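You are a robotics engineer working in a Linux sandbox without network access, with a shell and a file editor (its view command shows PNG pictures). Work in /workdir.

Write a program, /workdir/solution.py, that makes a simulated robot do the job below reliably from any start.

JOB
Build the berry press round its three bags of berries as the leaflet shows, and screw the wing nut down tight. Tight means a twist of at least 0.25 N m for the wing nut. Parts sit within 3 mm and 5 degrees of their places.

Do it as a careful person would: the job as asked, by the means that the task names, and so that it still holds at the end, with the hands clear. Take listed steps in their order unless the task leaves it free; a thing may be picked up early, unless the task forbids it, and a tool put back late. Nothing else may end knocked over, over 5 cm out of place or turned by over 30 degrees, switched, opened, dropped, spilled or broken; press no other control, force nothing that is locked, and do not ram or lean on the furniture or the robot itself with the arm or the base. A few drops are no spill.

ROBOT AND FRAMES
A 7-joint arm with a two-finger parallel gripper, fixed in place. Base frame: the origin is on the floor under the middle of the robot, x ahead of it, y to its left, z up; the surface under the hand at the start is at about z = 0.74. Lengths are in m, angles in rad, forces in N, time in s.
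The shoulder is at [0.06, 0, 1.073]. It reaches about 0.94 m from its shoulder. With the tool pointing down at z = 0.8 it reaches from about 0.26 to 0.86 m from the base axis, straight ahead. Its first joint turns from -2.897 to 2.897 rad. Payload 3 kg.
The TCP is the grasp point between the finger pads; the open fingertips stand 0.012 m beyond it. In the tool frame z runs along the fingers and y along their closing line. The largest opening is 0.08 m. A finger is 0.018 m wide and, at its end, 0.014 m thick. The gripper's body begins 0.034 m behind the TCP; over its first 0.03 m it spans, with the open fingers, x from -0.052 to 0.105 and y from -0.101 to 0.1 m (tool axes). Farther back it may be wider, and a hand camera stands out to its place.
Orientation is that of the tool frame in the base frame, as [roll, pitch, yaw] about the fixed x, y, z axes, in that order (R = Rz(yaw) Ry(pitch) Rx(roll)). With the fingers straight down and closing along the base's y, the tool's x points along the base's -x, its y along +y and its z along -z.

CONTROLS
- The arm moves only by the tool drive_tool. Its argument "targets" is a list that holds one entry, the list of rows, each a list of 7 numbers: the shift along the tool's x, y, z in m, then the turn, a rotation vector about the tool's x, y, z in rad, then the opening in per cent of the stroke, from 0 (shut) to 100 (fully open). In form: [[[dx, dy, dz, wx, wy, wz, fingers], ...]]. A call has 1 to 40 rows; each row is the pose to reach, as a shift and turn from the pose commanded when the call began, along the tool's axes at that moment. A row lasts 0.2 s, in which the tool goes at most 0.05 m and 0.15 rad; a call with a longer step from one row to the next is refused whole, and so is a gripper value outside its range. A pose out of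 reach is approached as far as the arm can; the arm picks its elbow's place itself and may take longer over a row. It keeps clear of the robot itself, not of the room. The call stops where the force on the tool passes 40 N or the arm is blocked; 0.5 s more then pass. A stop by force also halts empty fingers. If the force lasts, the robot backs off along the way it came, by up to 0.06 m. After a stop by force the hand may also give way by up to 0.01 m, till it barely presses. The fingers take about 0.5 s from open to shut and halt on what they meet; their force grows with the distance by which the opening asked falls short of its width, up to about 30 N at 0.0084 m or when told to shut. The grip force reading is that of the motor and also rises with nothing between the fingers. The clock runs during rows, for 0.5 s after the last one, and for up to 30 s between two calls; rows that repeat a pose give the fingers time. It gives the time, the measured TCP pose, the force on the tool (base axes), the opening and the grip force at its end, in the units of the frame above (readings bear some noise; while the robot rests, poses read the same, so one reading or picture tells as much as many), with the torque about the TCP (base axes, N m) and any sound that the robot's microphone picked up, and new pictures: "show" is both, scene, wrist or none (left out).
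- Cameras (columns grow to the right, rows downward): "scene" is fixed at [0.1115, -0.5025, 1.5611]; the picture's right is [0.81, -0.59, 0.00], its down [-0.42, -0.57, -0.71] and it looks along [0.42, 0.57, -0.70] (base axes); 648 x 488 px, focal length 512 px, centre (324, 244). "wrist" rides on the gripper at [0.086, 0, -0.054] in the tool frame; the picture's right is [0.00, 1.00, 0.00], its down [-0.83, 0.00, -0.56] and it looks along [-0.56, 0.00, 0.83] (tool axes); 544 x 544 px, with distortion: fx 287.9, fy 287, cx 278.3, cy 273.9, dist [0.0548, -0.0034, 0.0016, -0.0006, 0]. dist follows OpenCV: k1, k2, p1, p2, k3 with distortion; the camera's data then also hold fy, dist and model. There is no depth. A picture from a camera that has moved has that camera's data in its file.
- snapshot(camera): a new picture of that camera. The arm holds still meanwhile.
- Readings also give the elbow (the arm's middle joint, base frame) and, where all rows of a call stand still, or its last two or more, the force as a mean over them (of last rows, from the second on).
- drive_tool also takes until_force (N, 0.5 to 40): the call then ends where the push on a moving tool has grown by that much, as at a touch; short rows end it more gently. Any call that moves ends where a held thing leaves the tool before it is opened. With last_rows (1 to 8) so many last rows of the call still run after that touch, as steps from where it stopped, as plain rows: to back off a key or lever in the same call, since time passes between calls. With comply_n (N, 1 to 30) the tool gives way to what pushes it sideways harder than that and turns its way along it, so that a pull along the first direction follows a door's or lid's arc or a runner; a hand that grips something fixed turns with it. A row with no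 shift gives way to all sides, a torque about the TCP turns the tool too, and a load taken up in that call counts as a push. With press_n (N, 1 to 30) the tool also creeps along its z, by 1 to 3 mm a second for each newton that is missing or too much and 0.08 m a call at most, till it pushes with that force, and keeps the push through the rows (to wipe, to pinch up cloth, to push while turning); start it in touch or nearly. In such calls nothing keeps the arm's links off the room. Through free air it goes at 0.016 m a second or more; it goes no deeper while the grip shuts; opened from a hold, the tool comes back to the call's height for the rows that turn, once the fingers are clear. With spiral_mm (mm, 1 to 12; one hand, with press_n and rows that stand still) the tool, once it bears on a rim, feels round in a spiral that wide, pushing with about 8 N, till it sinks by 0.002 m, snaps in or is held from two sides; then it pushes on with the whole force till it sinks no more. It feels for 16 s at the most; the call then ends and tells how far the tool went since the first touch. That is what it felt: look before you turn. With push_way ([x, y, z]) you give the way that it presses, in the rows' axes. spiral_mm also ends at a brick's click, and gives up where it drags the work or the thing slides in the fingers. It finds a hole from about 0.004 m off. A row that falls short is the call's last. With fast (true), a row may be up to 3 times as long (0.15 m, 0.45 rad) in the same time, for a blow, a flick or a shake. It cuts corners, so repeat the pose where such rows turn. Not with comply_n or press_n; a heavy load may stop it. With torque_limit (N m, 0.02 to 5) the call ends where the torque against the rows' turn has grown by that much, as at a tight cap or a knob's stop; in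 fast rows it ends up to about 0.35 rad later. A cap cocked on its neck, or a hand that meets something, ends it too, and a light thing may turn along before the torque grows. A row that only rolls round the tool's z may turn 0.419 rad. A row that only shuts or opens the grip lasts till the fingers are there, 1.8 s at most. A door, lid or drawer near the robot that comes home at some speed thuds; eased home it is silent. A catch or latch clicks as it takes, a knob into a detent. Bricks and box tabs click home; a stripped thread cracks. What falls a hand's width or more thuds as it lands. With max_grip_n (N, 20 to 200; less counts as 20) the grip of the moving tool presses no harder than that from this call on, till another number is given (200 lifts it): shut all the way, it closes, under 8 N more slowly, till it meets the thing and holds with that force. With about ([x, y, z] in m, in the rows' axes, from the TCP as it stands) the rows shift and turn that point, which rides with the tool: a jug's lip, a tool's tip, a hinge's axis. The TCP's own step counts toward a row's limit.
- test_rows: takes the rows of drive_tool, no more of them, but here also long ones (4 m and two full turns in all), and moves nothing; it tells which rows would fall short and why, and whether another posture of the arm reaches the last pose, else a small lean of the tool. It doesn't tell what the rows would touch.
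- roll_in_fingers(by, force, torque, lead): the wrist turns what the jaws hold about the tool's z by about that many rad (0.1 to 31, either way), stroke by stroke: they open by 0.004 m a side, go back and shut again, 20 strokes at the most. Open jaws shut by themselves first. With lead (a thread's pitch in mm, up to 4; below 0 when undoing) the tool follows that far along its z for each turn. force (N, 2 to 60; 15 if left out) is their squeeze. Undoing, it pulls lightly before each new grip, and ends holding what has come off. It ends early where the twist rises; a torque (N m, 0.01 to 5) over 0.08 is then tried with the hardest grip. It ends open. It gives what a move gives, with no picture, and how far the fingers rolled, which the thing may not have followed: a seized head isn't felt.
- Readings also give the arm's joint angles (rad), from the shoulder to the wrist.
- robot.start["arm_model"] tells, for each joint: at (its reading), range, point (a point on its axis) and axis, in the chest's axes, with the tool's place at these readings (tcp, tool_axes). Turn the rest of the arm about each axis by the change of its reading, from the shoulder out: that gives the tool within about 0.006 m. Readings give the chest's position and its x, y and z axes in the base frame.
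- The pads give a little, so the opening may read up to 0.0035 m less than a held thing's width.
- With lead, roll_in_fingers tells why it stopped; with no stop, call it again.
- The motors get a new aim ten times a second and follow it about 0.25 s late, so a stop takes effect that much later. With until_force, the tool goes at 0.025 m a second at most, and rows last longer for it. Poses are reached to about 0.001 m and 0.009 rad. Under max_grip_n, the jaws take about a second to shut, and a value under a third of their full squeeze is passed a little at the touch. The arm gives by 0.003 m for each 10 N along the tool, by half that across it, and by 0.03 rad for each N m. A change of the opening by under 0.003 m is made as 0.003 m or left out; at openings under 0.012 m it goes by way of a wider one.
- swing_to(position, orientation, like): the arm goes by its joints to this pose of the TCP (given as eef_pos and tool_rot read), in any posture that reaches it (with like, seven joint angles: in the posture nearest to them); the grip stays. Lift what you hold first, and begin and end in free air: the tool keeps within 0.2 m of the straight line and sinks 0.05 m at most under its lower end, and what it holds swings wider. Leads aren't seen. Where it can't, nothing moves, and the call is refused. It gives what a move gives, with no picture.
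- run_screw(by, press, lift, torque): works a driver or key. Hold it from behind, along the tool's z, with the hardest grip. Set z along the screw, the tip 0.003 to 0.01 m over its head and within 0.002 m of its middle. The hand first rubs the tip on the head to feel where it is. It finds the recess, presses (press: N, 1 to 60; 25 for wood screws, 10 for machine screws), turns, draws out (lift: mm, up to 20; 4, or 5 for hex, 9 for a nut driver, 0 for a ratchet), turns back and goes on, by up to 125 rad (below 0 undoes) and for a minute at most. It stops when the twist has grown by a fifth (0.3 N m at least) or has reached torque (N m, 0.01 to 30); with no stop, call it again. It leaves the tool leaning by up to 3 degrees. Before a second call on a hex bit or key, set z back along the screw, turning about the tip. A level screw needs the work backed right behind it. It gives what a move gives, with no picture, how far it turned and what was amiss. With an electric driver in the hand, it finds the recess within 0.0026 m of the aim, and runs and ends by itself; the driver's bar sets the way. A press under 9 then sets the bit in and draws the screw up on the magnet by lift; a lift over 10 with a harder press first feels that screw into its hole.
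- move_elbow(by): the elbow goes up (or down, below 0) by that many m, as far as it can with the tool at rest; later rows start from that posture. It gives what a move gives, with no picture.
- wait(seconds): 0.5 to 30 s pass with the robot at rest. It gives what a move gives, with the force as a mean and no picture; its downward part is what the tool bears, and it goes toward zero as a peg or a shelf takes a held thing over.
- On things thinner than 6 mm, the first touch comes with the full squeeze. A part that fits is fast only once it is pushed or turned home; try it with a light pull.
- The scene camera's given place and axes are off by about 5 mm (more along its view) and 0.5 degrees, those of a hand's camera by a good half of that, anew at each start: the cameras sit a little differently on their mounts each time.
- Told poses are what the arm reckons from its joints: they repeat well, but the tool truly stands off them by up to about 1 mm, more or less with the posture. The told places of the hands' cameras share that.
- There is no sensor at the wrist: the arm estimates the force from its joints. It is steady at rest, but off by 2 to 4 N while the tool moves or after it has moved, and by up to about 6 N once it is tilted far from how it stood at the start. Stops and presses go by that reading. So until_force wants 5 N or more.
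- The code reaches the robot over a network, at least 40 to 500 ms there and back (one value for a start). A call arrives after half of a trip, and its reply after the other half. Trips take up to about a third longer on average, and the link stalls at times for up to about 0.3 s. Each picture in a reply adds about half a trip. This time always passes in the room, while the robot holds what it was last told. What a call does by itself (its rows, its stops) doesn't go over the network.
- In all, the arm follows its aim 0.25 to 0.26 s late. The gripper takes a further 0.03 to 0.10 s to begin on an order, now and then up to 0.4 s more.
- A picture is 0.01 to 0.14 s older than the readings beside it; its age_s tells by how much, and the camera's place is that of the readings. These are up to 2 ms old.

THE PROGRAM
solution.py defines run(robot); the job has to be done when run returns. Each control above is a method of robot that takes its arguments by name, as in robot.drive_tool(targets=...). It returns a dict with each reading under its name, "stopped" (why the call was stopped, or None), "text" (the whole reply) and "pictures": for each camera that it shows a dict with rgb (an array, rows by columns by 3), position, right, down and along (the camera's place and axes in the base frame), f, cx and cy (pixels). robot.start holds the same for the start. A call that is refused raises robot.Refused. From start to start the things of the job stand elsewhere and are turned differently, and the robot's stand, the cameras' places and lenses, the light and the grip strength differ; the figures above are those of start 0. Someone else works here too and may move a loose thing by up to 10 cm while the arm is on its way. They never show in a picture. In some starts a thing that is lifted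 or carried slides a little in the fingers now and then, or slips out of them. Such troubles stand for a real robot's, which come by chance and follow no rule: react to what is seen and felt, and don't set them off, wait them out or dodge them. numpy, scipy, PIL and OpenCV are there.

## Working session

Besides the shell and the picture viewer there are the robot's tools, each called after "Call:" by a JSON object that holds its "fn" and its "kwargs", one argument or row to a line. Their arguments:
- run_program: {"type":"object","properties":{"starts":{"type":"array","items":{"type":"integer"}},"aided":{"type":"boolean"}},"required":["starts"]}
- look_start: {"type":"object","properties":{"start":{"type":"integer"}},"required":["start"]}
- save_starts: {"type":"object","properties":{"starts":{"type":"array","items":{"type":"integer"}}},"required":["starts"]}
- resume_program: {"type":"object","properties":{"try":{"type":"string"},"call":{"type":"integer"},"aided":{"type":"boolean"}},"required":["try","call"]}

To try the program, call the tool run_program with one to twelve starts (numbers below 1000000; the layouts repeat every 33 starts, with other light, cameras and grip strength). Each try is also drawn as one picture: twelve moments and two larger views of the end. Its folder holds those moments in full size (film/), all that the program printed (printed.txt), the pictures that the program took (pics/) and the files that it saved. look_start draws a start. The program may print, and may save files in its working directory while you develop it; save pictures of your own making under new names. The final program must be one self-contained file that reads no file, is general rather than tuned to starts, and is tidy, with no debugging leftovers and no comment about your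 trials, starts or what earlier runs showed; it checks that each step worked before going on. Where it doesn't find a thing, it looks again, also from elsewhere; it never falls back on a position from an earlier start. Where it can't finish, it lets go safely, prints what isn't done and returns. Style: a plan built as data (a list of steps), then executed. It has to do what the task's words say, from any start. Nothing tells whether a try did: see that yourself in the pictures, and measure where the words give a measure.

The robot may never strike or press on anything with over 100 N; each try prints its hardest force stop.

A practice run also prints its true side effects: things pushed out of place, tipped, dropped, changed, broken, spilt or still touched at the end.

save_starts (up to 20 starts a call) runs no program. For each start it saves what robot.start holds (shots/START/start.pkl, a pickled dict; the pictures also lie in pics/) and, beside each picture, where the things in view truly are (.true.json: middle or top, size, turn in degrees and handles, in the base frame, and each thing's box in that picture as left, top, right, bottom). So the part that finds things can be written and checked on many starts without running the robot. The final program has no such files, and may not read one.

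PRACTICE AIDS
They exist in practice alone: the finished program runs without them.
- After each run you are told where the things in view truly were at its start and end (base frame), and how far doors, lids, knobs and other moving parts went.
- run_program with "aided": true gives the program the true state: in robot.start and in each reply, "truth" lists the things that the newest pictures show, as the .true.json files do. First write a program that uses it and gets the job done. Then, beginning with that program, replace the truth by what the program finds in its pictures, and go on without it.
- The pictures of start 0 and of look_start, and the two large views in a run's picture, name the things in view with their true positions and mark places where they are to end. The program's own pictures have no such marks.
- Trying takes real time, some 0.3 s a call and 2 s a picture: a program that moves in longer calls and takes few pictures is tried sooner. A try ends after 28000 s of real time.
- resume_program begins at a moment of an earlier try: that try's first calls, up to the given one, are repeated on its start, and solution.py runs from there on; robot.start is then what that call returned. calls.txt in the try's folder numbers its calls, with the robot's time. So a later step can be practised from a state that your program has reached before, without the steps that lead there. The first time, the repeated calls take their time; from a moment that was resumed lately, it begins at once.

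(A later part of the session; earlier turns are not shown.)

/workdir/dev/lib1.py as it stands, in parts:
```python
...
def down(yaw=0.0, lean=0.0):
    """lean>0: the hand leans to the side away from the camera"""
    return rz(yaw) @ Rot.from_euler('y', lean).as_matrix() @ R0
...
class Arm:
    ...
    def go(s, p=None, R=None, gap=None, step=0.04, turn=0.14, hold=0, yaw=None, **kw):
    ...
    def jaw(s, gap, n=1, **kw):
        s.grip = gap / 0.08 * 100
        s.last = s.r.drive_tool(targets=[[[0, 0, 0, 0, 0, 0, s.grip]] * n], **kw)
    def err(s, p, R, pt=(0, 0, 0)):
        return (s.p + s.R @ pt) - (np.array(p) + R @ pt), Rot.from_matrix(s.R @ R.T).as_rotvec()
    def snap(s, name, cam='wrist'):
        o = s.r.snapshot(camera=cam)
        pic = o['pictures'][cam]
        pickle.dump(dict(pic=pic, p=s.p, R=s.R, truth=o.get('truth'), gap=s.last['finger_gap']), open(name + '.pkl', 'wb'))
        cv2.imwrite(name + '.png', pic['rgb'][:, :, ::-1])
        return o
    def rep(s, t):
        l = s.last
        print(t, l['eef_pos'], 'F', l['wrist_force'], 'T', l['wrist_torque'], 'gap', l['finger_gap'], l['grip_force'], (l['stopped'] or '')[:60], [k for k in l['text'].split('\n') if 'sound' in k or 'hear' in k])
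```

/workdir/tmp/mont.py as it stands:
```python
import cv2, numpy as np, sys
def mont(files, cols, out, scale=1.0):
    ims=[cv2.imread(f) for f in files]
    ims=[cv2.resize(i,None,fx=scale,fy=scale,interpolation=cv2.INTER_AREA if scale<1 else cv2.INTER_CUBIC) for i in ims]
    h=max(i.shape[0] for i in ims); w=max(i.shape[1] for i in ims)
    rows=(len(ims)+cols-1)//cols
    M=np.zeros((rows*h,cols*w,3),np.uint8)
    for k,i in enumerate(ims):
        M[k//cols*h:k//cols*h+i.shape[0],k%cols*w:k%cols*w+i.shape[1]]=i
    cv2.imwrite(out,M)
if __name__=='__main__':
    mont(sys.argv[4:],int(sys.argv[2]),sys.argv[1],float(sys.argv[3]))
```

Call:
{"fn": "resume_program", "kwargs": {
  "try": "008_start0",
  "call": 76,
  "aided": true
}}

```text
start 0: the program ran to its end; ended at 257 s after 136 calls; force stops 0; side effects: none; picture: runs/011_start0/film.png
truly, at the start (base frame, m): berry press pan middle [0.601, 0.091, 0.837], turned -85.0 degrees; muslin berry bag middle [0.737, 0.487, 0.783], turned -95.0 degrees; muslin berry bag middle [0.729, 0.397, 0.783], turned -95.0 degrees; muslin berry bag middle [0.722, 0.307, 0.783], turned -95.0 degrees; press stave middle [0.558, 0.511, 0.801], turned -95.0 degrees; press stave middle [0.554, 0.461, 0.801], turned -95.0 degrees; press stave middle [0.55, 0.411, 0.801], turned -95.0 degrees; press stave middle [0.546, 0.361, 0.801], turned -95.0 degrees; press stave middle [0.542, 0.312, 0.801], turned -95.0 degrees; press stave middle [0.643, 0.504, 0.801], turned -95.0 degrees; press stave middle [0.639, 0.454, 0.801], turned -95.0 degrees; press stave middle [0.635, 0.404, 0.801], turned -95.0 degrees; press stave middle [0.631, 0.355, 0.801], turned -95.0 degrees; press stave middle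 [0.627, 0.305, 0.801], turned -95.0 degrees; basket hoop middle [0.694, -0.197, 0.754], turned -91.0 degrees; pressing board middle [0.534, -0.179, 0.758], turned -91.0 degrees
truly, at the end (base frame, m): berry press pan middle [0.601, 0.091, 0.837], turned -85.0 degrees; muslin berry bag middle [0.596, 0.12, 0.815], turned -147.0 degrees; muslin berry bag middle [0.603, 0.062, 0.815], turned -28.0 degrees; muslin berry bag middle [0.649, 0.094, 0.815], turned 92.0 degrees; press stave middle [0.669, 0.138, 0.833], turned -139.0 degrees; press stave middle [0.632, 0.16, 0.833], turned -103.0 degrees; press stave middle [0.546, 0.086, 0.833], turned 5.0 degrees; press stave middle [0.556, 0.128, 0.833], turned -31.0 degrees; press stave middle [0.589, 0.156, 0.833], turned -67.0 degrees; press stave middle [0.643, 0.504, 0.801], turned -95.0 degrees; press stave middle [0.639, 0.454, 0.801], turned -95.0 degrees; press stave middle [0.635, 0.404, 0.801], turned -95.0 degrees; press stave middle [0.676, 0.055, 0.834], turned 149.0 degrees; press stave middle [0.686, 0.098, 0.833], turned -175.0 degrees; basket hoop middle [0.694, -0.197, 0.754], turned -91.0 degrees; pressing board middle [0.534, -0.179, 0.758], turned -91.0 degrees
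F [2.6, -0.1, -0.1] T [-0.07, 0.31, 0.06] gap 0.0091 29.8 stopped in row 6: the force on the tool changed by as much a []
[  0.04  -0.45 906.8 ]
open [0.5906, 0.1552, 0.9068] F [2.9, -0.2, -0.5] T [-0.05, 0.29, 0.05] gap 0.022 0.1  []
  e [ 0.05 -0.06  0.4 ]
in (1, 0) [0.5564, 0.128, 0.9013] F [2.3, 0.6, -1.2] T [-0.16, 0.27, 0.13] gap 0.0091 30.5  []
[ -0.37   0.1  901.3 ]
open [0.5564, 0.128, 0.9013] F [2.3, 0.6, -0.9] T [-0.14, 0.29, 0.13] gap 0.022 0.0  []
  e [ 0.61 -0.32 -0.3 ]
  e [ 0.4  -0.03  0.1 ]
  e [ 0.6  -0.13 -0.3 ]
in (2, 0) [0.5459, 0.0848, 0.901] F [0.3, -1.2, -0.4] T [-0.04, -0.18, 0.1] gap 0.0091 30.4  []
[  0.43  -0.55 901.  ]
open [0.5459, 0.0848, 0.901] F [-1.1, -0.8, 0.3] T [-0.02, -0.05, 0.08] gap 0.022 0.0  []
  e [ 0.46  0.53 -0.2 ]
  e [0.66 0.43 0.3 ]
  e [ 0.61  0.76 -0.2 ]
in (0, 1) [0.6319, 0.1596, 0.9013] F [1.2, -0.1, -0.4] T [0.01, 0.12, 0.17] gap 0.0091 30.3  []
[ -0.07   0.29 901.3 ]
open [0.6319, 0.1596, 0.9014] F [1.0, -0.1, -0.2] T [0.01, 0.11, 0.16] gap 0.022 0.0  []
  e [-0.69  0.58  0.4 ]
  e [-0.37  0.1   0.  ]
  e [-0.09  0.08 -0.1 ]
in (0, 2) [0.6689, 0.1385, 0.9013] F [0.2, -0.6, -2.2] T [-0.06, 0.0, 0.09] gap 0.0091 30.0  []
[  0.31  -0.02 901.3 ]
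open [0.6689, 0.1385, 0.9015] F [-0.4, -0.4, -1.6] T [-0.04, 0.03, 0.09] gap 0.022 0.0  []
  e [-1.    0.73  0.  ]
  e [ 0.2  -0.17  0.4 ]
in (-1, 0) [0.6863, 0.0967, 0.9011] F [0.9, 0.4, 0.9] T [-0.25, 0.18, 0.01] gap 0.0091 29.3  []
[  0.3   -0.17 901.1 ]
open [0.6863, 0.0967, 0.9014] F [1.0, 0.2, 1.2] T [-0.25, 0.19, 0.0] gap 0.022 0.0  []
  e [-0.26  1.   -0.1 ]
  e [0.24 0.4  0.7 ]
  e [-0.36 -0.6   0.  ]
in (-2, 0) [0.6759, 0.0555, 0.9014] F [3.0, 1.7, -2.0] T [-0.23, 0.06, 0.07] gap 0.0091 30.3  []
[  0.64  -0.44 901.4 ]
open [0.6753, 0.0562, 0.9015] F [2.6, 0.8, -1.2] T [-0.1, 0.26, -0.06] gap 0.022 0.1  []
[('berry press pan', [0.601, 0.091, 0.837]), ('muslin berry bag', [0.596, 0.12, 0.815]), ('muslin berry bag', [0.603, 0.062, 0.815]), ('muslin berry bag', [0.649, 0.094, 0.815]), ('press stave', [0.669, 0.138, 0.833]), ('press stave', [0.632, 0.16, 0.833]), ('press stave', [0.546, 0.086, 0.833]), ('press stave', [0.556, 0.128, 0.833]), ('press stave', [0.589, 0.156, 0.833]), ('press stave', [0.643, 0.504, 0.801]), ('press stave', [0.639, 0.454, 0.801]), ('press stave', [0.635, 0.404, 0.801]), ('press stave', [0.676, 0.055, 0.834]), ('press stave', [0.686, 0.098, 0.833]), ('basket hoop', [0.694, -0.197, 0.754]), ('pressing board', [0.534, -0.179, 0.758])]
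```

```bash
cd /workdir && head -12 runs/011_start0/printed.txt; r=runs/011_start0; python tmp/mont.py tmp/m1.png 3 0.8 $r/in0.png $r/rel0.png $r/hov2.png $r/in3.png $r/hov5.png $r/up6.png
```

```text
start [0.5906, 0.155, 0.9131] F [0.8, -1.7, -1.1] T [0.22, 0.07, 0.03] gap 0.0091 30.2  []
  e [ 0.04 -0.65  0.1 ]
  e [ 0.65 -0.01  0.  ]
  e [ 0.14  0.05 -0.6 ]
in [0.5906, 0.1552, 0.9068] F [2.6, -0.1, -0.1] T [-0.07, 0.31, 0.06] gap 0.0091 29.8 stopped in row 6: the force on the tool changed by as much a []
[  0.04  -0.45 906.8 ]
open [0.5906, 0.1552, 0.9068] F [2.9, -0.2, -0.5] T [-0.05, 0.29, 0.05] gap 0.022 0.1  []
  e [ 0.05 -0.06  0.4 ]
in (1, 0) [0.5564, 0.128, 0.9013] F [2.3, 0.6, -1.2] T [-0.16, 0.27, 0.13] gap 0.0091 30.5  []
[ -0.37   0.1  901.3 ]
open [0.5564, 0.128, 0.9013] F [2.3, 0.6, -0.9] T [-0.14, 0.29, 0.13] gap 0.022 0.0  []
  e [ 0.61 -0.32 -0.3 ]
```

View /workdir/tmp/m1.png

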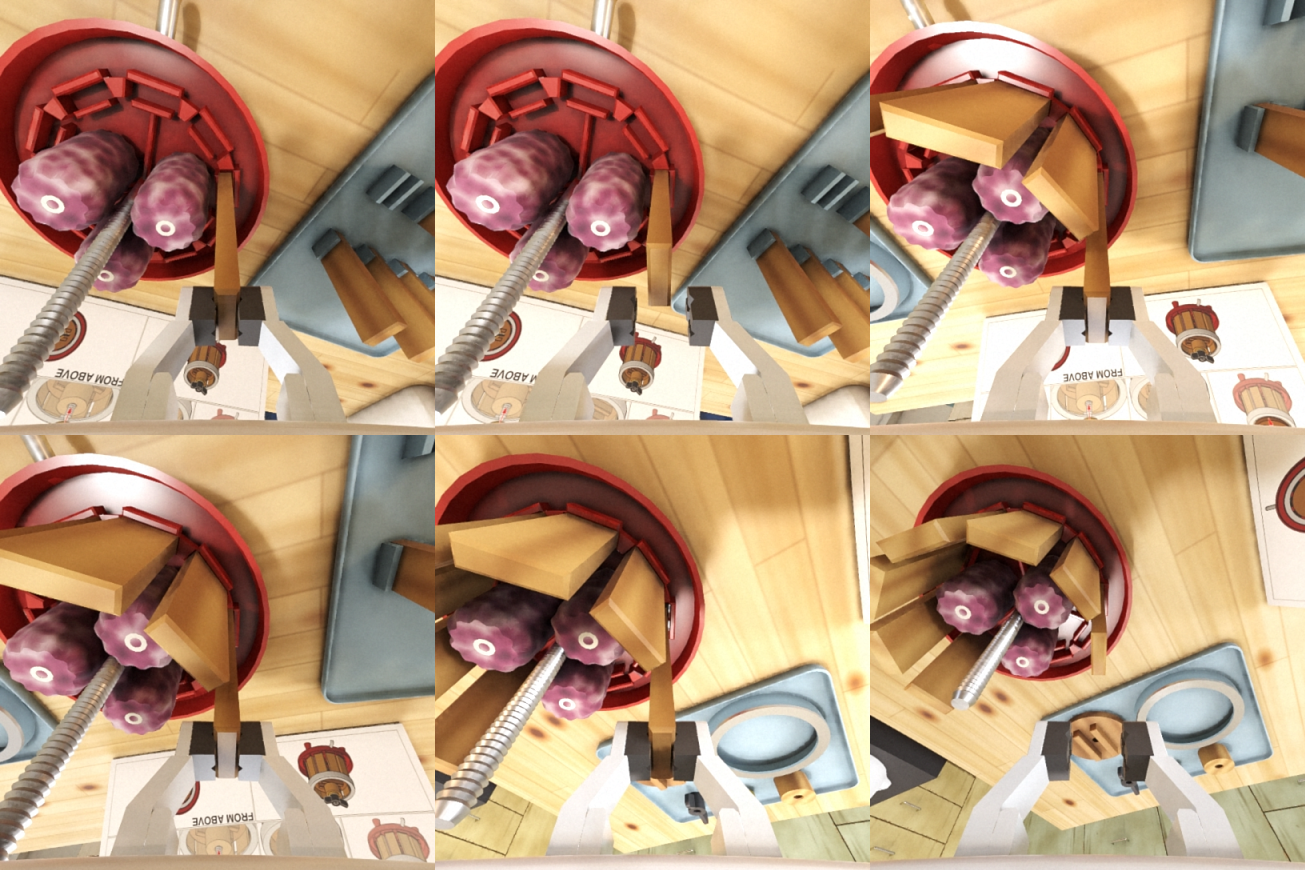

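```bash
cd /workdir && tail -2 runs/011_start0/calls.txt; cat > dev/e8.py <<'E'
def run(robot):
    a = Arm(robot)
    c=np.array([0.6171,0.0914,0]); sp=3.2258; rad=math.radians
    def foot(p,R,L=0.116): return a.err(p,R,(0,0,L))[0]
    def servo(p,R):
        for i in range(2):
            e=foot(p,R)
            if np.hypot(e[0],e[1])<0.0004: break
            a.go(a.p-e*[1,1,0]+[0,0,0.004]); e=foot(p,R); a.go(a.p-e)
    a.go(a.p*[1,1,0]+[0,0,1.0])
    st=[(0.635,0.404),(0.639,0.454),(0.643,0.504)]
    for k,(s,j,off) in enumerate(zip(st,(3,2,1),((3,0),(0,-3),(0,0)))):
        Rs=down(rad(-5)); a.go([*s,1.0],Rs,gap=0.026); a.go([*s,0.88],Rs); a.go([*s,0.859],Rs,step=0.01); a.jaw(0,2)
        a.go(a.p+[0,0,0.03],step=0.01); a.go(a.p*[1,1,0]+[0,0,1.06])
        beta=sp+rad(36)*j; u=np.array([math.cos(beta),math.sin(beta),0]); v=np.array([-u[1],u[0],0]); p=c+u*(0.0697+off[0]/1000)+v*off[1]/1000; R=down(beta+math.pi/2)
        a.go(p+[0,0,1.06],R); a.go(p+[0,0,0.93],R); a.go(p+[0,0,0.912],R)
        servo(p+[0,0,0.912],R); a.snap('hov%d'%k)
        a.go(a.p*[1,1,0]+[0,0,0.9015],until_force=5,step=0.002); a.rep('in %s'%(off,)); print(foot(p,R)*1000)
        if a.last['stopped'] and a.p[2]>0.904:
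            a.go(a.p+[0,0,0.005]); servo(c+u*0.0697+[0,0,0.912],R); a.go(a.p*[1,1,0]+[0,0,0.9015],until_force=5,step=0.002); a.rep('again')
        a.jaw(0.022,2)
        a.go(a.p+[0,0,0.06]); o=a.snap('up%d'%(k+1))
    a.go(c+[0.04,0,1.03],down(0)); a.snap('ring')
    h=np.array([0.694,-0.197,0])
    p=h+[0,0.074,0]; R=down(0)
    a.go(p+[0,0,1.0],R,gap=0.04); a.go(p+[0,0,0.81],R); a.snap('hoop_a'); a.go(p+[0,0,0.764],R,step=0.005,until_force=6); a.rep('at hoop'); a.jaw(0,2); a.rep('hoop'); a.snap('hoop_b')
    a.go(p+[0,0,0.80],R,step=0.01,hold=3); a.rep('lift'); a.snap('hoop_c'); a.snap('hoop_cs','scene'); o=a.snap('hoop_c2')
    print([ (t['name'],t.get('centre'),t.get('size')) for t in o['truth'] if 'hoop' in t['name']])
    a.go(p+[0,0,0.97],R); a.go(c+[0,0.074,0.97],R); a.go(c+[0,0.074,0.925],R,step=0.01,hold=2); a.rep('over'); a.snap('hoop_ds','scene'); o=a.snap('hoop_d')
    print([ (t['name'],t.get('centre'),t.get('size')) for t in o['truth'] if 'hoop' in t['name']])
    a.jaw(0)
E
cat dev/lib1.py dev/e8.py > solution.py
```

```text
211 256.8 s drive_tool
212 256.9 s snapshot
```

Call:
{"fn": "resume_program", "kwargs": {
  "try": "011_start0",
  "call": 211,
  "aided": true
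}}

```text
start 0: the program ran to its end; ended at 346 s after 73 calls; force stops 0; side effects: berry hoop is still touched; picture: runs/012_start0/film.png
truly, at the start (base frame, m): berry press pan middle [0.601, 0.091, 0.837], turned -85.0 degrees; muslin berry bag middle [0.737, 0.487, 0.783], turned -95.0 degrees; muslin berry bag middle [0.729, 0.397, 0.783], turned -95.0 degrees; muslin berry bag middle [0.722, 0.307, 0.783], turned -95.0 degrees; press stave middle [0.558, 0.511, 0.801], turned -95.0 degrees; press stave middle [0.554, 0.461, 0.801], turned -95.0 degrees; press stave middle [0.55, 0.411, 0.801], turned -95.0 degrees; press stave middle [0.546, 0.361, 0.801], turned -95.0 degrees; press stave middle [0.542, 0.312, 0.801], turned -95.0 degrees; press stave middle [0.643, 0.504, 0.801], turned -95.0 degrees; press stave middle [0.639, 0.454, 0.801], turned -95.0 degrees; press stave middle [0.635, 0.404, 0.801], turned -95.0 degrees; press stave middle [0.631, 0.355, 0.801], turned -95.0 degrees; press stave middle [0.627, 0.305, 0.801], turned -95.0 degrees; basket hoop middle [0.694, -0.197, 0.754], turned -91.0 degrees; pressing board middle [0.534, -0.179, 0.758], turned -91.0 degrees
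truly, at the end (base frame, m): berry press pan middle [0.601, 0.091, 0.837], turned -85.0 degrees; muslin berry bag middle [0.596, 0.12, 0.815], turned -147.0 degrees; muslin berry bag middle [0.603, 0.062, 0.815], turned -28.0 degrees; muslin berry bag middle [0.649, 0.094, 0.815], turned 92.0 degrees; press stave middle [0.669, 0.138, 0.833], turned -139.0 degrees; press stave middle [0.632, 0.16, 0.833], turned -103.0 degrees; press stave middle [0.546, 0.086, 0.833], turned 5.0 degrees; press stave middle [0.556, 0.128, 0.833], turned -31.0 degrees; press stave middle [0.589, 0.156, 0.833], turned -67.0 degrees; press stave middle [0.563, 0.046, 0.833], turned -139.0 degrees; press stave middle [0.6, 0.024, 0.833], turned -103.0 degrees; press stave middle [0.643, 0.027, 0.833], turned -67.0 degrees; press stave middle [0.676, 0.055, 0.833], turned 149.0 degrees; press stave middle [0.686, 0.098, 0.833], turned -175.0 degrees; basket hoop middle [0.615, 0.091, 0.914], turned -93.0 degrees; pressing board middle [0.534, -0.179, 0.758], turned -91.0 degrees
in (3, 0) [0.6452, 0.0247, 0.904] F [-0.7, 0.0, -1.8] T [-0.03, -0.01, 0.09] gap 0.0095 29.8 stopped in row 6: the force on the tool changed by as much a []
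[ -0.08   0.26 904.  ]
in (0, -3) [0.5987, 0.0253, 0.9033] F [-1.5, -1.0, 1.4] T [-0.06, -0.19, 0.02] gap 0.0095 30.5 stopped in row 6: the force on the tool changed by as much a []
[  0.43   0.17 903.3 ]
in (0, 0) [0.5653, 0.0458, 0.9047] F [1.9, -0.2, -1.0] T [-0.08, 0.13, 0.12] gap 0.0091 30.5 stopped in row 6: the force on the tool changed by as much a []
[  0.14  -0.27 904.7 ]
again [0.5653, 0.0463, 0.9043] F [0.6, -0.7, 1.4] T [-0.02, 0.03, -0.08] gap 0.0091 30.3 stopped in row 5: the force on the tool changed by as much a []
at hoop [0.6935, -0.1228, 0.7666] F [-1.0, 0.5, 1.8] T [-0.13, 0.07, 0.05] gap 0.0403 0.1 stopped in row 10: the force on the tool changed by as much  []
hoop [0.6935, -0.1224, 0.7668] F [-1.3, 1.9, 1.2] T [-0.01, -0.04, 0.07] gap 0.015 30.1  []
lift [0.6934, -0.1234, 0.7997] F [2.0, -0.3, -3.6] T [0.04, 0.19, -0.19] gap 0.015 30.4  []
[('basket hoop', [0.693, -0.197, 0.789], [0.166, 0.166, 0.021])]
over [0.6171, 0.1652, 0.9253] F [1.2, 0.4, -0.5] T [0.02, 0.07, 0.01] gap 0.015 30.2  []
[('basket hoop', [0.615, 0.091, 0.914], [0.166, 0.166, 0.021])]
```

```bash
cd /workdir && r=runs/012_start0; python - <<'E'
import cv2
for n,(x,y) in (('hoop_cs',(475,300)),('hoop_ds',(355,190))):
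    i=cv2.imread(f'/workdir/runs/012_start0/{n}.png'); cv2.imwrite(f'/workdir/tmp/{n}.png',cv2.resize(i[y-68:y+68,x-68:x+68],None,fx=4,fy=4,interpolation=cv2.INTER_CUBIC))
E
python tmp/mont.py tmp/m1.png 3 0.85 $r/ring.png $r/hoop_a.png $r/hoop_c.png $r/hoop_d.png tmp/hoop_cs.png tmp/hoop_ds.png; tail -1 $r/calls.txt
```

```text
284 345.7 s drive_tool
```

View /workdir/tmp/m1.png

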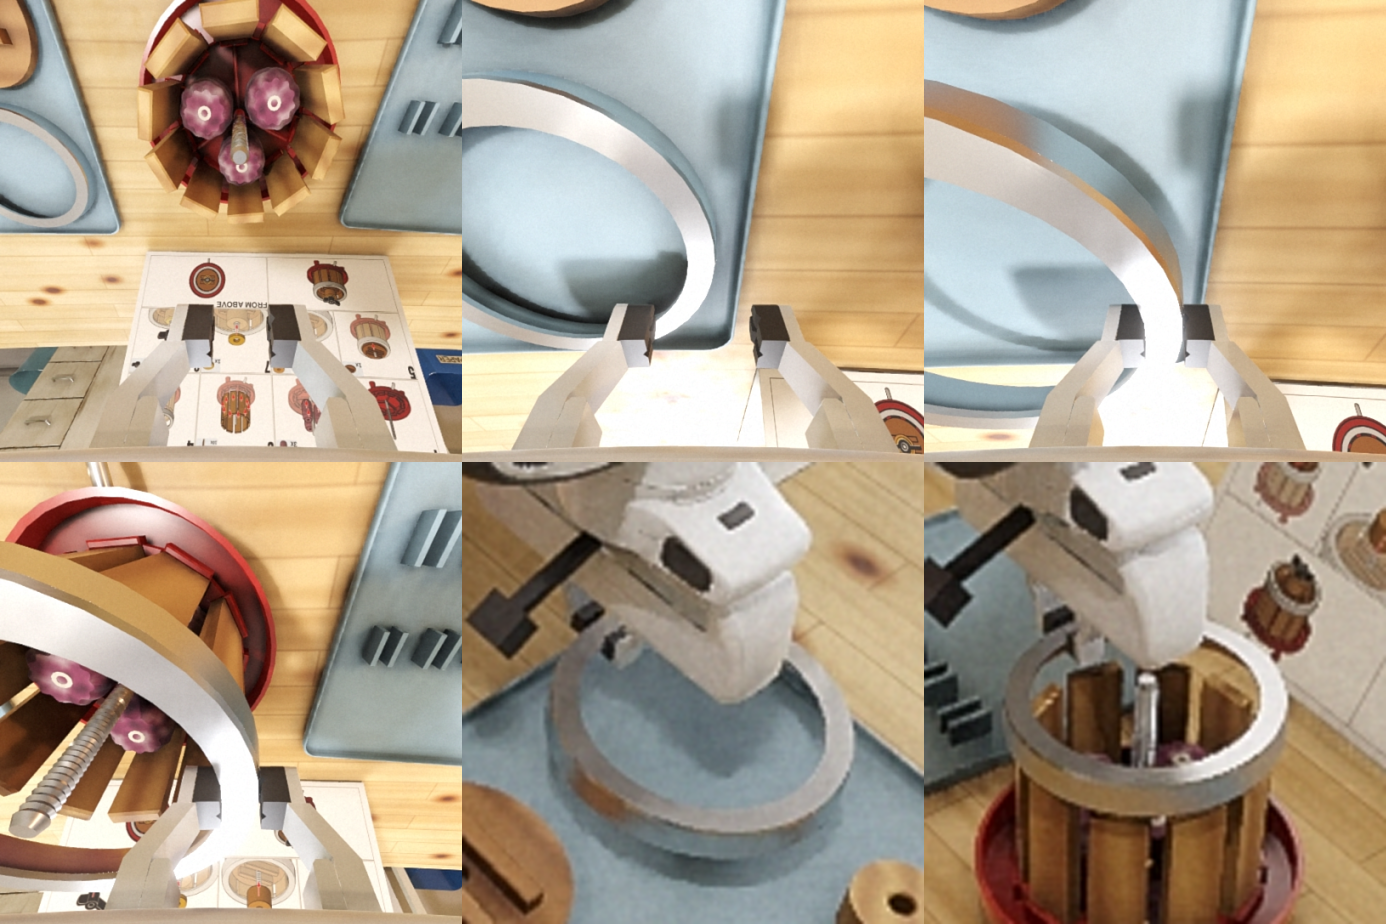

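```bash
cd /workdir && cat > dev/e9.py <<'E'
def run(robot):
    a = Arm(robot); a.grip=0
    c=np.array([0.6171,0.0914,0]); sp=3.2258; rad=math.radians
    def tr(o,k): print([ (t['name'],t.get('centre'),t.get('yaw')) for t in o['truth'] if any(w in t['name'] for w in k)])
    R=down(0); p=c+[0.002,0.074,0]
    a.go(p+[0,0,0.92],R); a.go(p+[0,0,0.902],R,step=0.002,until_force=9); a.rep('hoop down'); o=a.snap('hoop_e'); tr(o,['hoop'])
    a.jaw(0.026,2); a.rep('open'); a.go(a.p+[0,0,0.07]); o=a.snap('hoop_f'); tr(o,['hoop'])
    a.go(c+[0.04,0,1.03],down(0)); o=a.snap('ring'); tr(o,['hoop','stave'])
    b=np.array([0.534,-0.179,0]); y=rad(89); u=np.array([math.cos(y),math.sin(y),0]); R=down(y)
    p=b+u*0.03
    a.go(p+[0,0,1.03],R,gap=0.062); a.go(p+[0,0,0.83],R); a.snap('board_a'); a.go(p+[0,0,0.7705],R,step=0.005,until_force=9); a.rep('at board'); a.jaw(0,2); a.rep('board'); a.snap('board_b')
    a.go(p+[0,0,0.82],R,step=0.01); a.go(p+[0,0,1.0],R); o=a.snap('board_c'); tr(o,['board'])
    y=sp-math.pi/2; u=np.array([math.cos(y),math.sin(y),0]); R=down(y); p=c+u*0.03
    a.go(p+[0,0,1.0],R); a.go(p+[0,0,0.968],R,step=0.01); a.go(p+[0,0,0.966],R,step=0.01); o=a.snap('board_d'); tr(o,['board']); a.rep('over')
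    a.go(p+[0,0,0.94],R,step=0.002,until_force=9); a.rep('on'); a.snap('board_e')
    if a.p[2]<0.945:
        a.go(p+[0,0,0.9],R,step=0.005,until_force=9); a.rep('on2'); a.go(p+[0,0,0.876],R,step=0.002,until_force=9); a.rep('on3'); a.snap('board_f')
        a.jaw(0.056,2); a.go(a.p+[0,0,0.09]); o=a.snap('board_g'); tr(o,['board'])
    else: return
    b=np.array([0.7004,-0.3343,0]); R=down(0)
    a.go(b+[0,0,1.0],R,gap=0.07); a.go(b+[0,0,0.83],R); o=a.snap('block_a'); tr(o,['block','washer','nut']); a.go(b+[0,0,0.769],R,step=0.005,until_force=9); a.rep('at block'); a.jaw(0,2); a.rep('block'); a.snap('block_b')
    a.go(b+[0,0,1.0],R); a.snap('block_c'); a.go(c+[0,0,1.0],R); a.go(c+[0,0,0.966],R,step=0.01); o=a.snap('block_d'); tr(o,['block'])
    a.go(c+[0,0,0.94],R,step=0.002,until_force=9); a.rep('on'); a.snap('block_e')
    if a.p[2]>0.945: return
    a.go(c+[0,0,0.903],R,step=0.003,until_force=9); a.rep('on2'); a.jaw(0.062,2); a.go(a.p+[0,0,0.07]); o=a.snap('block_f'); tr(o,['block'])
    b=np.array([0.6154,-0.3358,0])
    a.go(b+[0,0,1.0],R,gap=0.06); a.go(b+[0,0,0.83],R); o=a.snap('wash_a'); a.go(b+[0,0,0.763],R,step=0.005,until_force=9); a.rep('at washer'); a.jaw(0,2); a.rep('washer'); a.snap('wash_b')
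    a.go(b+[0,0,0.8],R,step=0.01);a.go(b+[0,0,1.0],R); a.snap('wash_c'); a.go(c+[0,0,1.0],R); a.go(c+[0,0,0.953],R,step=0.01); o=a.snap('wash_d'); tr(o,['washer'])
    a.go(c+[0,0,0.921],R,step=0.002,until_force=9); a.rep('on'); a.snap('wash_e')
    if a.p[2]>0.935: return
    a.jaw(0.05,2); a.go(a.p+[0,0,0.06]); o=a.snap('wash_f'); tr(o,['washer'])
    b=np.array([0.5297,-0.3163,0]); R=down(rad(89))
    a.go(b+[0,0,1.0],R,gap=0.05); a.go(b+[0,0,0.83],R); o=a.snap('nut_a'); a.go(b+[0,0,0.768],R,step=0.005,until_force=9); a.rep('at nut'); a.jaw(0,2); a.rep('nut'); a.snap('nut_b')
    a.go(b+[0,0,0.8],R,step=0.01);a.go(b+[0,0,1.0],R); a.snap('nut_c'); a.snap('nut_cs','scene'); a.go(c+[0,0,1.0],R); a.go(c+[0,0,0.965],R,step=0.01); o=a.snap('nut_d'); tr(o,['nut']); a.snap('nut_ds','scene')
    a.jaw(0)
E
cat dev/lib1.py dev/e9.py > solution.py
```

```text
(no output)
```

Call:
{"fn": "resume_program", "kwargs": {
  "try": "012_start0",
  "call": 284,
  "aided": true
}}

```text
start 0: the program ran to its end; ended at 449 s after 78 calls; force stops 0; side effects: berry nut is still touched; picture: runs/013_start0/film.png
truly, at the start (base frame, m): berry press pan middle [0.601, 0.091, 0.837], turned -85.0 degrees; muslin berry bag middle [0.737, 0.487, 0.783], turned -95.0 degrees; muslin berry bag middle [0.729, 0.397, 0.783], turned -95.0 degrees; muslin berry bag middle [0.722, 0.307, 0.783], turned -95.0 degrees; press stave middle [0.558, 0.511, 0.801], turned -95.0 degrees; press stave middle [0.554, 0.461, 0.801], turned -95.0 degrees; press stave middle [0.55, 0.411, 0.801], turned -95.0 degrees; press stave middle [0.546, 0.361, 0.801], turned -95.0 degrees; press stave middle [0.542, 0.312, 0.801], turned -95.0 degrees; press stave middle [0.643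, 0.504, 0.801], turned -95.0 degrees; press stave middle [0.639, 0.454, 0.801], turned -95.0 degrees; press stave middle [0.635, 0.404, 0.801], turned -95.0 degrees; press stave middle [0.631, 0.355, 0.801], turned -95.0 degrees; press stave middle [0.627, 0.305, 0.801], turned -95.0 degrees; basket hoop middle [0.694, -0.197, 0.754], turned -91.0 degrees; pressing board middle [0.534, -0.179, 0.758], turned -91.0 degrees
truly, at the end (base frame, m): berry press pan middle [0.601, 0.091, 0.837], turned -85.0 degrees; muslin berry bag middle [0.603, 0.062, 0.815], turned -28.0 degrees; press stave middle [0.669, 0.138, 0.833], turned -139.0 degrees; press stave middle [0.631, 0.158, 0.834], turned -103.0 degrees; press stave middle [0.547, 0.086, 0.834], turned 5.0 degrees; press stave middle [0.556, 0.128, 0.834], turned -31.0 degrees; press stave middle [0.589, 0.156, 0.833], turned -67.0 degrees; press stave middle [0.563, 0.046, 0.833], turned -139.0 degrees; press stave middle [0.6, 0.024, 0.833], turned -103.0 degrees; press stave middle [0.643, 0.027, 0.833], turned -67.0 degrees; press stave middle [0.676, 0.055, 0.833], turned 149.0 degrees; press stave middle [0.686, 0.098, 0.833], turned -175.0 degrees; basket hoop middle [0.618, 0.091, 0.884], turned -92.0 degrees; pressing board middle [0.617, 0.092, 0.868], turned -85.0 degrees; pressing block middle [0.616, 0.092, 0.897], turned -90.0 degrees; thrust washer middle [0.616, 0.091, 0.915], turned -90.0 degrees
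4] F [1.5, -1.1, 2.8] T [0.17, 0.16, 0.12] gap 0.015 30.0  []
[('basket hoop', [0.618, 0.091, 0.893], -92.0)]
open [0.6196, 0.1654, 0.9035] F [1.9, -1.2, -0.8] T [0.03, 0.29, 0.07] gap 0.0262 0.1  []
[('basket hoop', [0.618, 0.091, 0.884], -92.0)]
[('press stave', [0.669, 0.138, 0.833], -139.0), ('press stave', [0.631, 0.157, 0.834], -103.0), ('press stave', [0.547, 0.086, 0.834], 5.0), ('press stave', [0.556, 0.128, 0.834], -31.0), ('press stave', [0.589, 0.156, 0.833], -67.0), ('press stave', [0.563, 0.046, 0.833], -139.0), ('press stave', [0.6, 0.024, 0.833], -103.0), ('press stave', [0.643, 0.027, 0.833], -67.0), ('press stave', [0.676, 0.055, 0.833], 149.0), ('press stave', [0.686, 0.098, 0.833], -175.0), ('basket hoop', [0.618, 0.091, 0.884], -92.0)]
at board [0.5342, -0.1494, 0.7708] F [-0.9, 0.6, -1.2] T [-0.19, -0.02, 0.02] gap 0.0619 0.0  []
board [0.5342, -0.1491, 0.7708] F [-0.6, 1.5, 0.3] T [-0.17, 0.02, -0.06] gap 0.0458 29.9  []
[('pressing board', [0.534, -0.177, 0.988], -90.0)]
[('pressing board', [0.617, 0.092, 0.954], -85.0)]
over [0.615, 0.1216, 0.9668] F [0.8, -1.2, -2.5] T [0.09, 0.05, 0.03] gap 0.0458 30.1  []
on [0.6147, 0.1212, 0.9397] F [0.0, 0.0, -0.6] T [-0.08, -0.03, 0.07] gap 0.0458 30.4  []
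on2 [0.6137, 0.1215, 0.8994] F [1.1, 2.2, -1.8] T [-0.24, 0.24, 0.09] gap 0.0458 30.2  []
on3 [0.6152, 0.1213, 0.8807] F [0.6, 1.4, 0.1] T [-0.18, 0.12, -0.02] gap 0.0458 30.4 stopped in row 12: the force on the tool changed by as much  []
[('pressing board', [0.617, 0.092, 0.868], -85.0)]
[]
at block [0.7005, -0.3336, 0.7683] F [-0.2, -0.2, -1.0] T [-0.08, -0.08, 0.0] gap 0.0696 0.1  []
block [0.7004, -0.3336, 0.7684] F [1.9, -0.7, -0.4] T [-0.12, 0.19, -0.04] gap 0.0522 30.0  []
[]
on [0.6168, 0.0908, 0.9404] F [2.9, 0.4, -1.9] T [-0.05, 0.43, 0.11] gap 0.0522 29.9  []
on2 [0.617, 0.092, 0.9064] F [0.3, -1.3, -0.8] T [0.0, 0.06, 0.11] gap 0.0522 30.2 stopped in row 13: the force on the tool changed by as much  []
[]
at washer [0.6157, -0.3361, 0.7626] F [2.2, -0.6, -0.7] T [-0.01, 0.27, 0.03] gap 0.0592 0.0  []
washer [0.6157, -0.3359, 0.7627] F [2.0, -0.9, -0.8] T [0.01, 0.26, 0.01] gap 0.0392 30.7  []
[]
on [0.6172, 0.0906, 0.9246] F [0.3, -1.0, 1.1] T [-0.11, 0.07, -0.04] gap 0.0392 30.1 stopped in row 17: the force on the tool changed by as much  []
[]
at nut [0.5298, -0.3163, 0.7682] F [0.6, 1.5, 0.3] T [-0.37, 0.03, 0.04] gap 0.05 0.0  []
nut [0.5299, -0.3162, 0.7683] F [1.4, 1.8, -0.4] T [-0.33, 0.03, 0.08] gap 0.0304 30.1  []
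[]
```

```bash
cd /workdir && r=runs/013_start0; head -2 $r/printed.txt; tail -1 $r/calls.txt; python tmp/mont.py tmp/m1.png 4 0.7 $r/ring.png $r/board_a.png $r/board_d.png $r/board_g.png $r/block_a.png $r/block_d.png $r/block_f.png $r/wash_a.png $r/wash_d.png $r/wash_f.png $r/nut_a.png $r/nut_d.png
```

```text
hoop down [0.6196, 0.1652, 0.9034] F [1.5, -1.1, 2.8] T [0.17, 0.16, 0.12] gap 0.015 30.0  []
[('basket hoop', [0.618, 0.091, 0.893], -92.0)]
362 449.0 s drive_tool
```

View /workdir/tmp/m1.png

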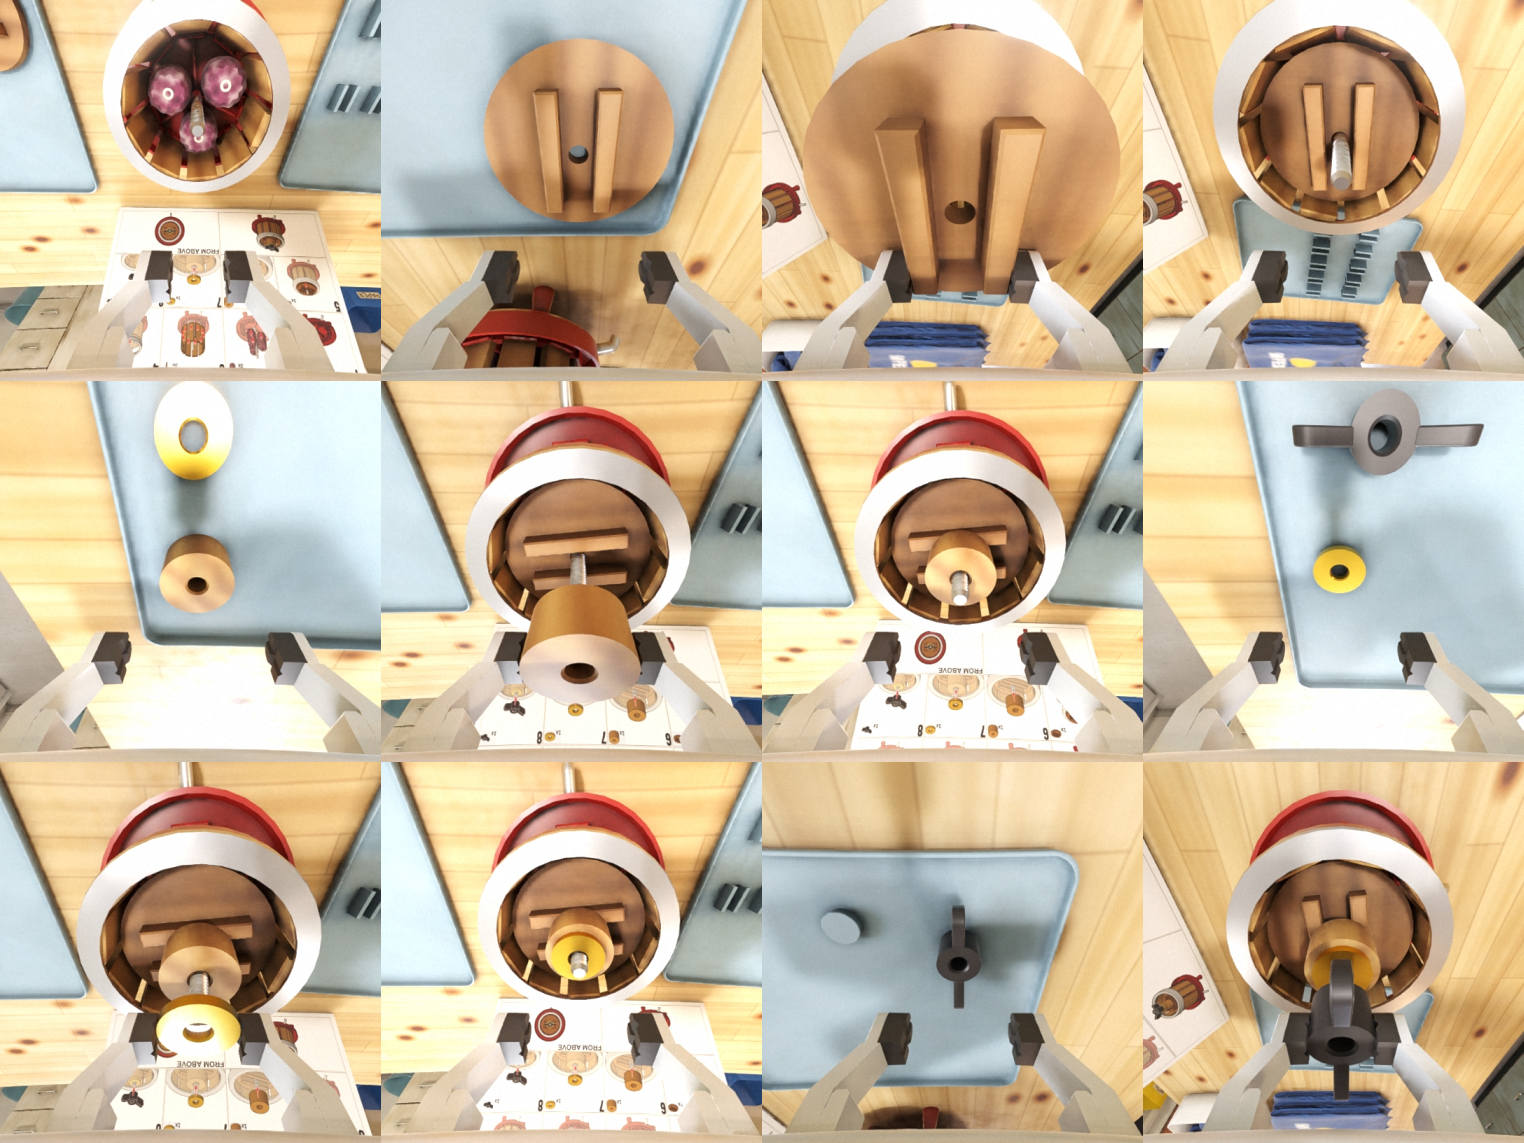

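```bash
cd /workdir && cat > dev/e10.py <<'E'
def run(robot):
    a = Arm(robot); a.grip=0
    c=np.array([0.6171,0.0914,0]); rad=math.radians
    y=rad(185); R=down(y)
    a.go(c+[0,0,0.965],R,yaw=y); print(a.last["joints allow a turn about the tool's z of"])
    a.go(c+[0,0,0.945],R,step=0.002,until_force=9,yaw=y); a.rep('down'); a.snap('n0')
    for k in range(2):
        for i in range(3):
            rows=[[0,0,0,0,0,rad(15)*(j+1),0] for j in range(6)]
            a.last=robot.drive_tool(targets=[rows],press_n=5,torque_limit=0.5); a.rep('turn'); print(a.last['tool_rot'], a.last['text'][:300] if k==0 and i==0 else '')
            if a.last['stopped']: break
            if i==1: break
        a.snap('n%d'%(k+1)); a.yaw=y-rad(180)
        z=a.p[2]; a.jaw(0.045,1); a.go(c+[0,0,z+0.026],yaw=a.yaw); a.snap('n%du'%(k+1)); a.go(c+[0,0,z+0.026],R,yaw=y,turn=0.14); a.go(c+[0,0,z],R,yaw=y,step=0.005); a.jaw(0,1); a.rep('regrip')
E
cat dev/lib1.py dev/e10.py > solution.py
```

```text
(no output)
```

Call:
{"fn": "resume_program", "kwargs": {
  "try": "013_start0",
  "call": 362,
  "aided": true
}}

```text
start 0: the program ran to its end; ended at 485 s after 23 calls; force stops 0; side effects: berry nut is still touched; picture: runs/014_start0/film.png
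truly, at the start (base frame, m): berry press pan middle [0.601, 0.091, 0.837], turned -85.0 degrees; muslin berry bag middle [0.737, 0.487, 0.783], turned -95.0 degrees; muslin berry bag middle [0.729, 0.397, 0.783], turned -95.0 degrees; muslin berry bag middle [0.722, 0.307, 0.783], turned -95.0 degrees; press stave middle [0.558, 0.511, 0.801], turned -95.0 degrees; press stave middle [0.554, 0.461, 0.801], turned -95.0 degrees; press stave middle [0.55, 0.411, 0.801], turned -95.0 degrees; press stave middle [0.546, 0.361, 0.801], turned -95.0 degrees; press stave middle [0.542, 0.312, 0.801], turned -95.0 degrees; press stave middle [0.643, 0.504, 0.801], turned -95.0 degrees; press stave middle [0.639, 0.454, 0.801], turned -95.0 degrees; press stave middle [0.635, 0.404, 0.801], turned -95.0 degrees; press stave middle [0.631, 0.355, 0.801], turned -95.0 degrees; press stave middle [0.627, 0.305, 0.801], turned -95.0 degrees; basket hoop middle [0.694, -0.197, 0.754], turned -91.0 degrees; pressing board middle [0.534, -0.179, 0.758], turned -91.0 degrees
truly, at the end (base frame, m): berry press pan middle [0.601, 0.091, 0.837], turned -85.0 degrees; muslin berry bag middle [0.603, 0.062, 0.815], turned -28.0 degrees; press stave middle [0.669, 0.138, 0.833], turned -139.0 degrees; press stave middle [0.631, 0.158, 0.834], turned -103.0 degrees; press stave middle [0.547, 0.086, 0.834], turned 5.0 degrees; press stave middle [0.556, 0.128, 0.834], turned -31.0 degrees; press stave middle [0.589, 0.156, 0.833], turned -67.0 degrees; press stave middle [0.563, 0.046, 0.833], turned -139.0 degrees; press stave middle [0.6, 0.024, 0.833], turned -103.0 degrees; press stave middle [0.643, 0.027, 0.833], turned -67.0 degrees; press stave middle [0.676, 0.055,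 0.833], turned 149.0 degrees; press stave middle [0.686, 0.098, 0.833], turned -175.0 degrees; basket hoop middle [0.618, 0.091, 0.884], turned -92.0 degrees; pressing board middle [0.617, 0.092, 0.868], turned -85.0 degrees; pressing block middle [0.616, 0.092, 0.897], turned -90.0 degrees; thrust washer middle [0.616, 0.091, 0.915], turned -90.0 degrees
[5.76, -0.524]
down [0.6173, 0.0915, 0.9521] F [3.3, 0.0, -2.4] T [-0.22, 0.31, -0.03] gap 0.0304 30.0 stopped in row 9: the force on the tool changed by as much a []
turn [0.6171, 0.0912, 0.9517] F [-3.8, -0.8, 3.6] T [-0.1, -0.03, 0.06] gap 0.0304 29.4  []
[3.141, 0.002, -1.482] clock: 456.3
eef_pos: [0.6171, 0.0912, 0.9517]
tool_rot: [3.141, 0.002, -1.482]
wrist_force: [-3.8, -0.8, 3.6]
wrist_torque: [-0.1, -0.03, 0.06]
finger_gap: 0.0304
grip_force: 29.4
joint angles: [0.731, 0.237, -0.583, 2.138, 0.182, 0.812, -1.623]
elbow: [0.1951, 0.06, 1.3639]
joints allow a turn abo
turn [0.6166, 0.0916, 0.9515] F [-0.3, -1.3, 4.2] T [-0.03, 0.14, 0.1] gap 0.0304 29.8  []
[-3.142, 0.001, -3.053] 
regrip [0.6171, 0.0915, 0.9512] F [0.4, 0.6, 0.0] T [-0.18, 0.02, 0.02] gap 0.0304 30.6  []
turn [0.6168, 0.0911, 0.9507] F [-1.1, -0.3, 3.6] T [-0.28, 0.04, -0.06] gap 0.0304 30.2  []
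[-3.138, 0.007, -1.489] 
turn [0.6163, 0.0915, 0.9503] F [-1.8, -0.7, 6.3] T [-0.17, -0.01, -0.02] gap 0.0304 29.7  []
[3.142, 0.007, -3.058] 
regrip [0.6175, 0.0917, 0.9505] F [0.1, 0.7, -0.1] T [0.09, 0.05, 0.05] gap 0.0304 29.6  []
```

```bash
cd /workdir; ls dev runs | tr '\n' ' '; tail -1 runs/014_start0/calls.txt; cat > dev/e11.py <<'E'
def run(robot):
    a = Arm(robot); a.grip=0
    c=np.array([0.6171,0.0914,0]); rad=math.radians
    y=rad(185); R=down(y); a.yaw=y
    def tr(o,k): print([ (t['name'],t.get('centre'),t.get('yaw')) for t in o['truth'] if any(w in t['name'] for w in k)])
    for k in range(14):
        rows=[[0,0,0,0,0,math.pi/10*(j+1),0] for j in range(10)]
        a.last=robot.drive_tool(targets=[rows],press_n=5,torque_limit=0.5); a.rep('turn %d'%k); print(a.last['tool_rot'],a.last['clock'])
        if a.last['stopped']: print(a.last['text']); break
        a.yaw=y-rad(180)
        z=a.p[2]; a.jaw(0.045,1); a.go(c+[0,0,z+0.026],yaw=a.yaw)
        a.last=robot.drive_tool(targets=[[[0,0,0,0,0,-math.pi/8*(j+1),a.grip] for j in range(8)]]); a.yaw=y
        a.go(c+[0,0,z],R,yaw=y,step=0.01); a.jaw(0,1)
    o=a.snap('t0'); tr(o,['pan','nut','washer','board'])
    for k in range(12):
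        a.last=robot.drive_tool(targets=[[[0,0,0,0,0,0.03,0]]]); a.rep('more'); print(a.last['tool_rot'])
        if abs(a.last['wrist_torque'][2])>1.2: break
    o=a.snap('t1'); tr(o,['pan','nut','washer','board'])
    a.jaw(0.045,1); a.rep('open'); a.go(a.p+[0,0,0.08],yaw=a.yaw-2); o=a.snap('t2'); tr(o,['pan','nut','washer','board'])
E
cat dev/lib1.py dev/e11.py > solution.py
```

```text
dev: ba.py e1.py e10.py e2.py e3.py e4.py e5.py e6.py e7.py e8.py e9.py geo.py lib0.py lib1.py  runs: 002_start1 004_start0 005_start0 006_start0 007_start0 008_start0 009_start0 010_start13 010_start14 010_start15 010_start19 010_start24 010_start29 010_start3 010_start6 011_start0 012_start0 013_start0 014_start0 385 485.1 s drive_tool
```

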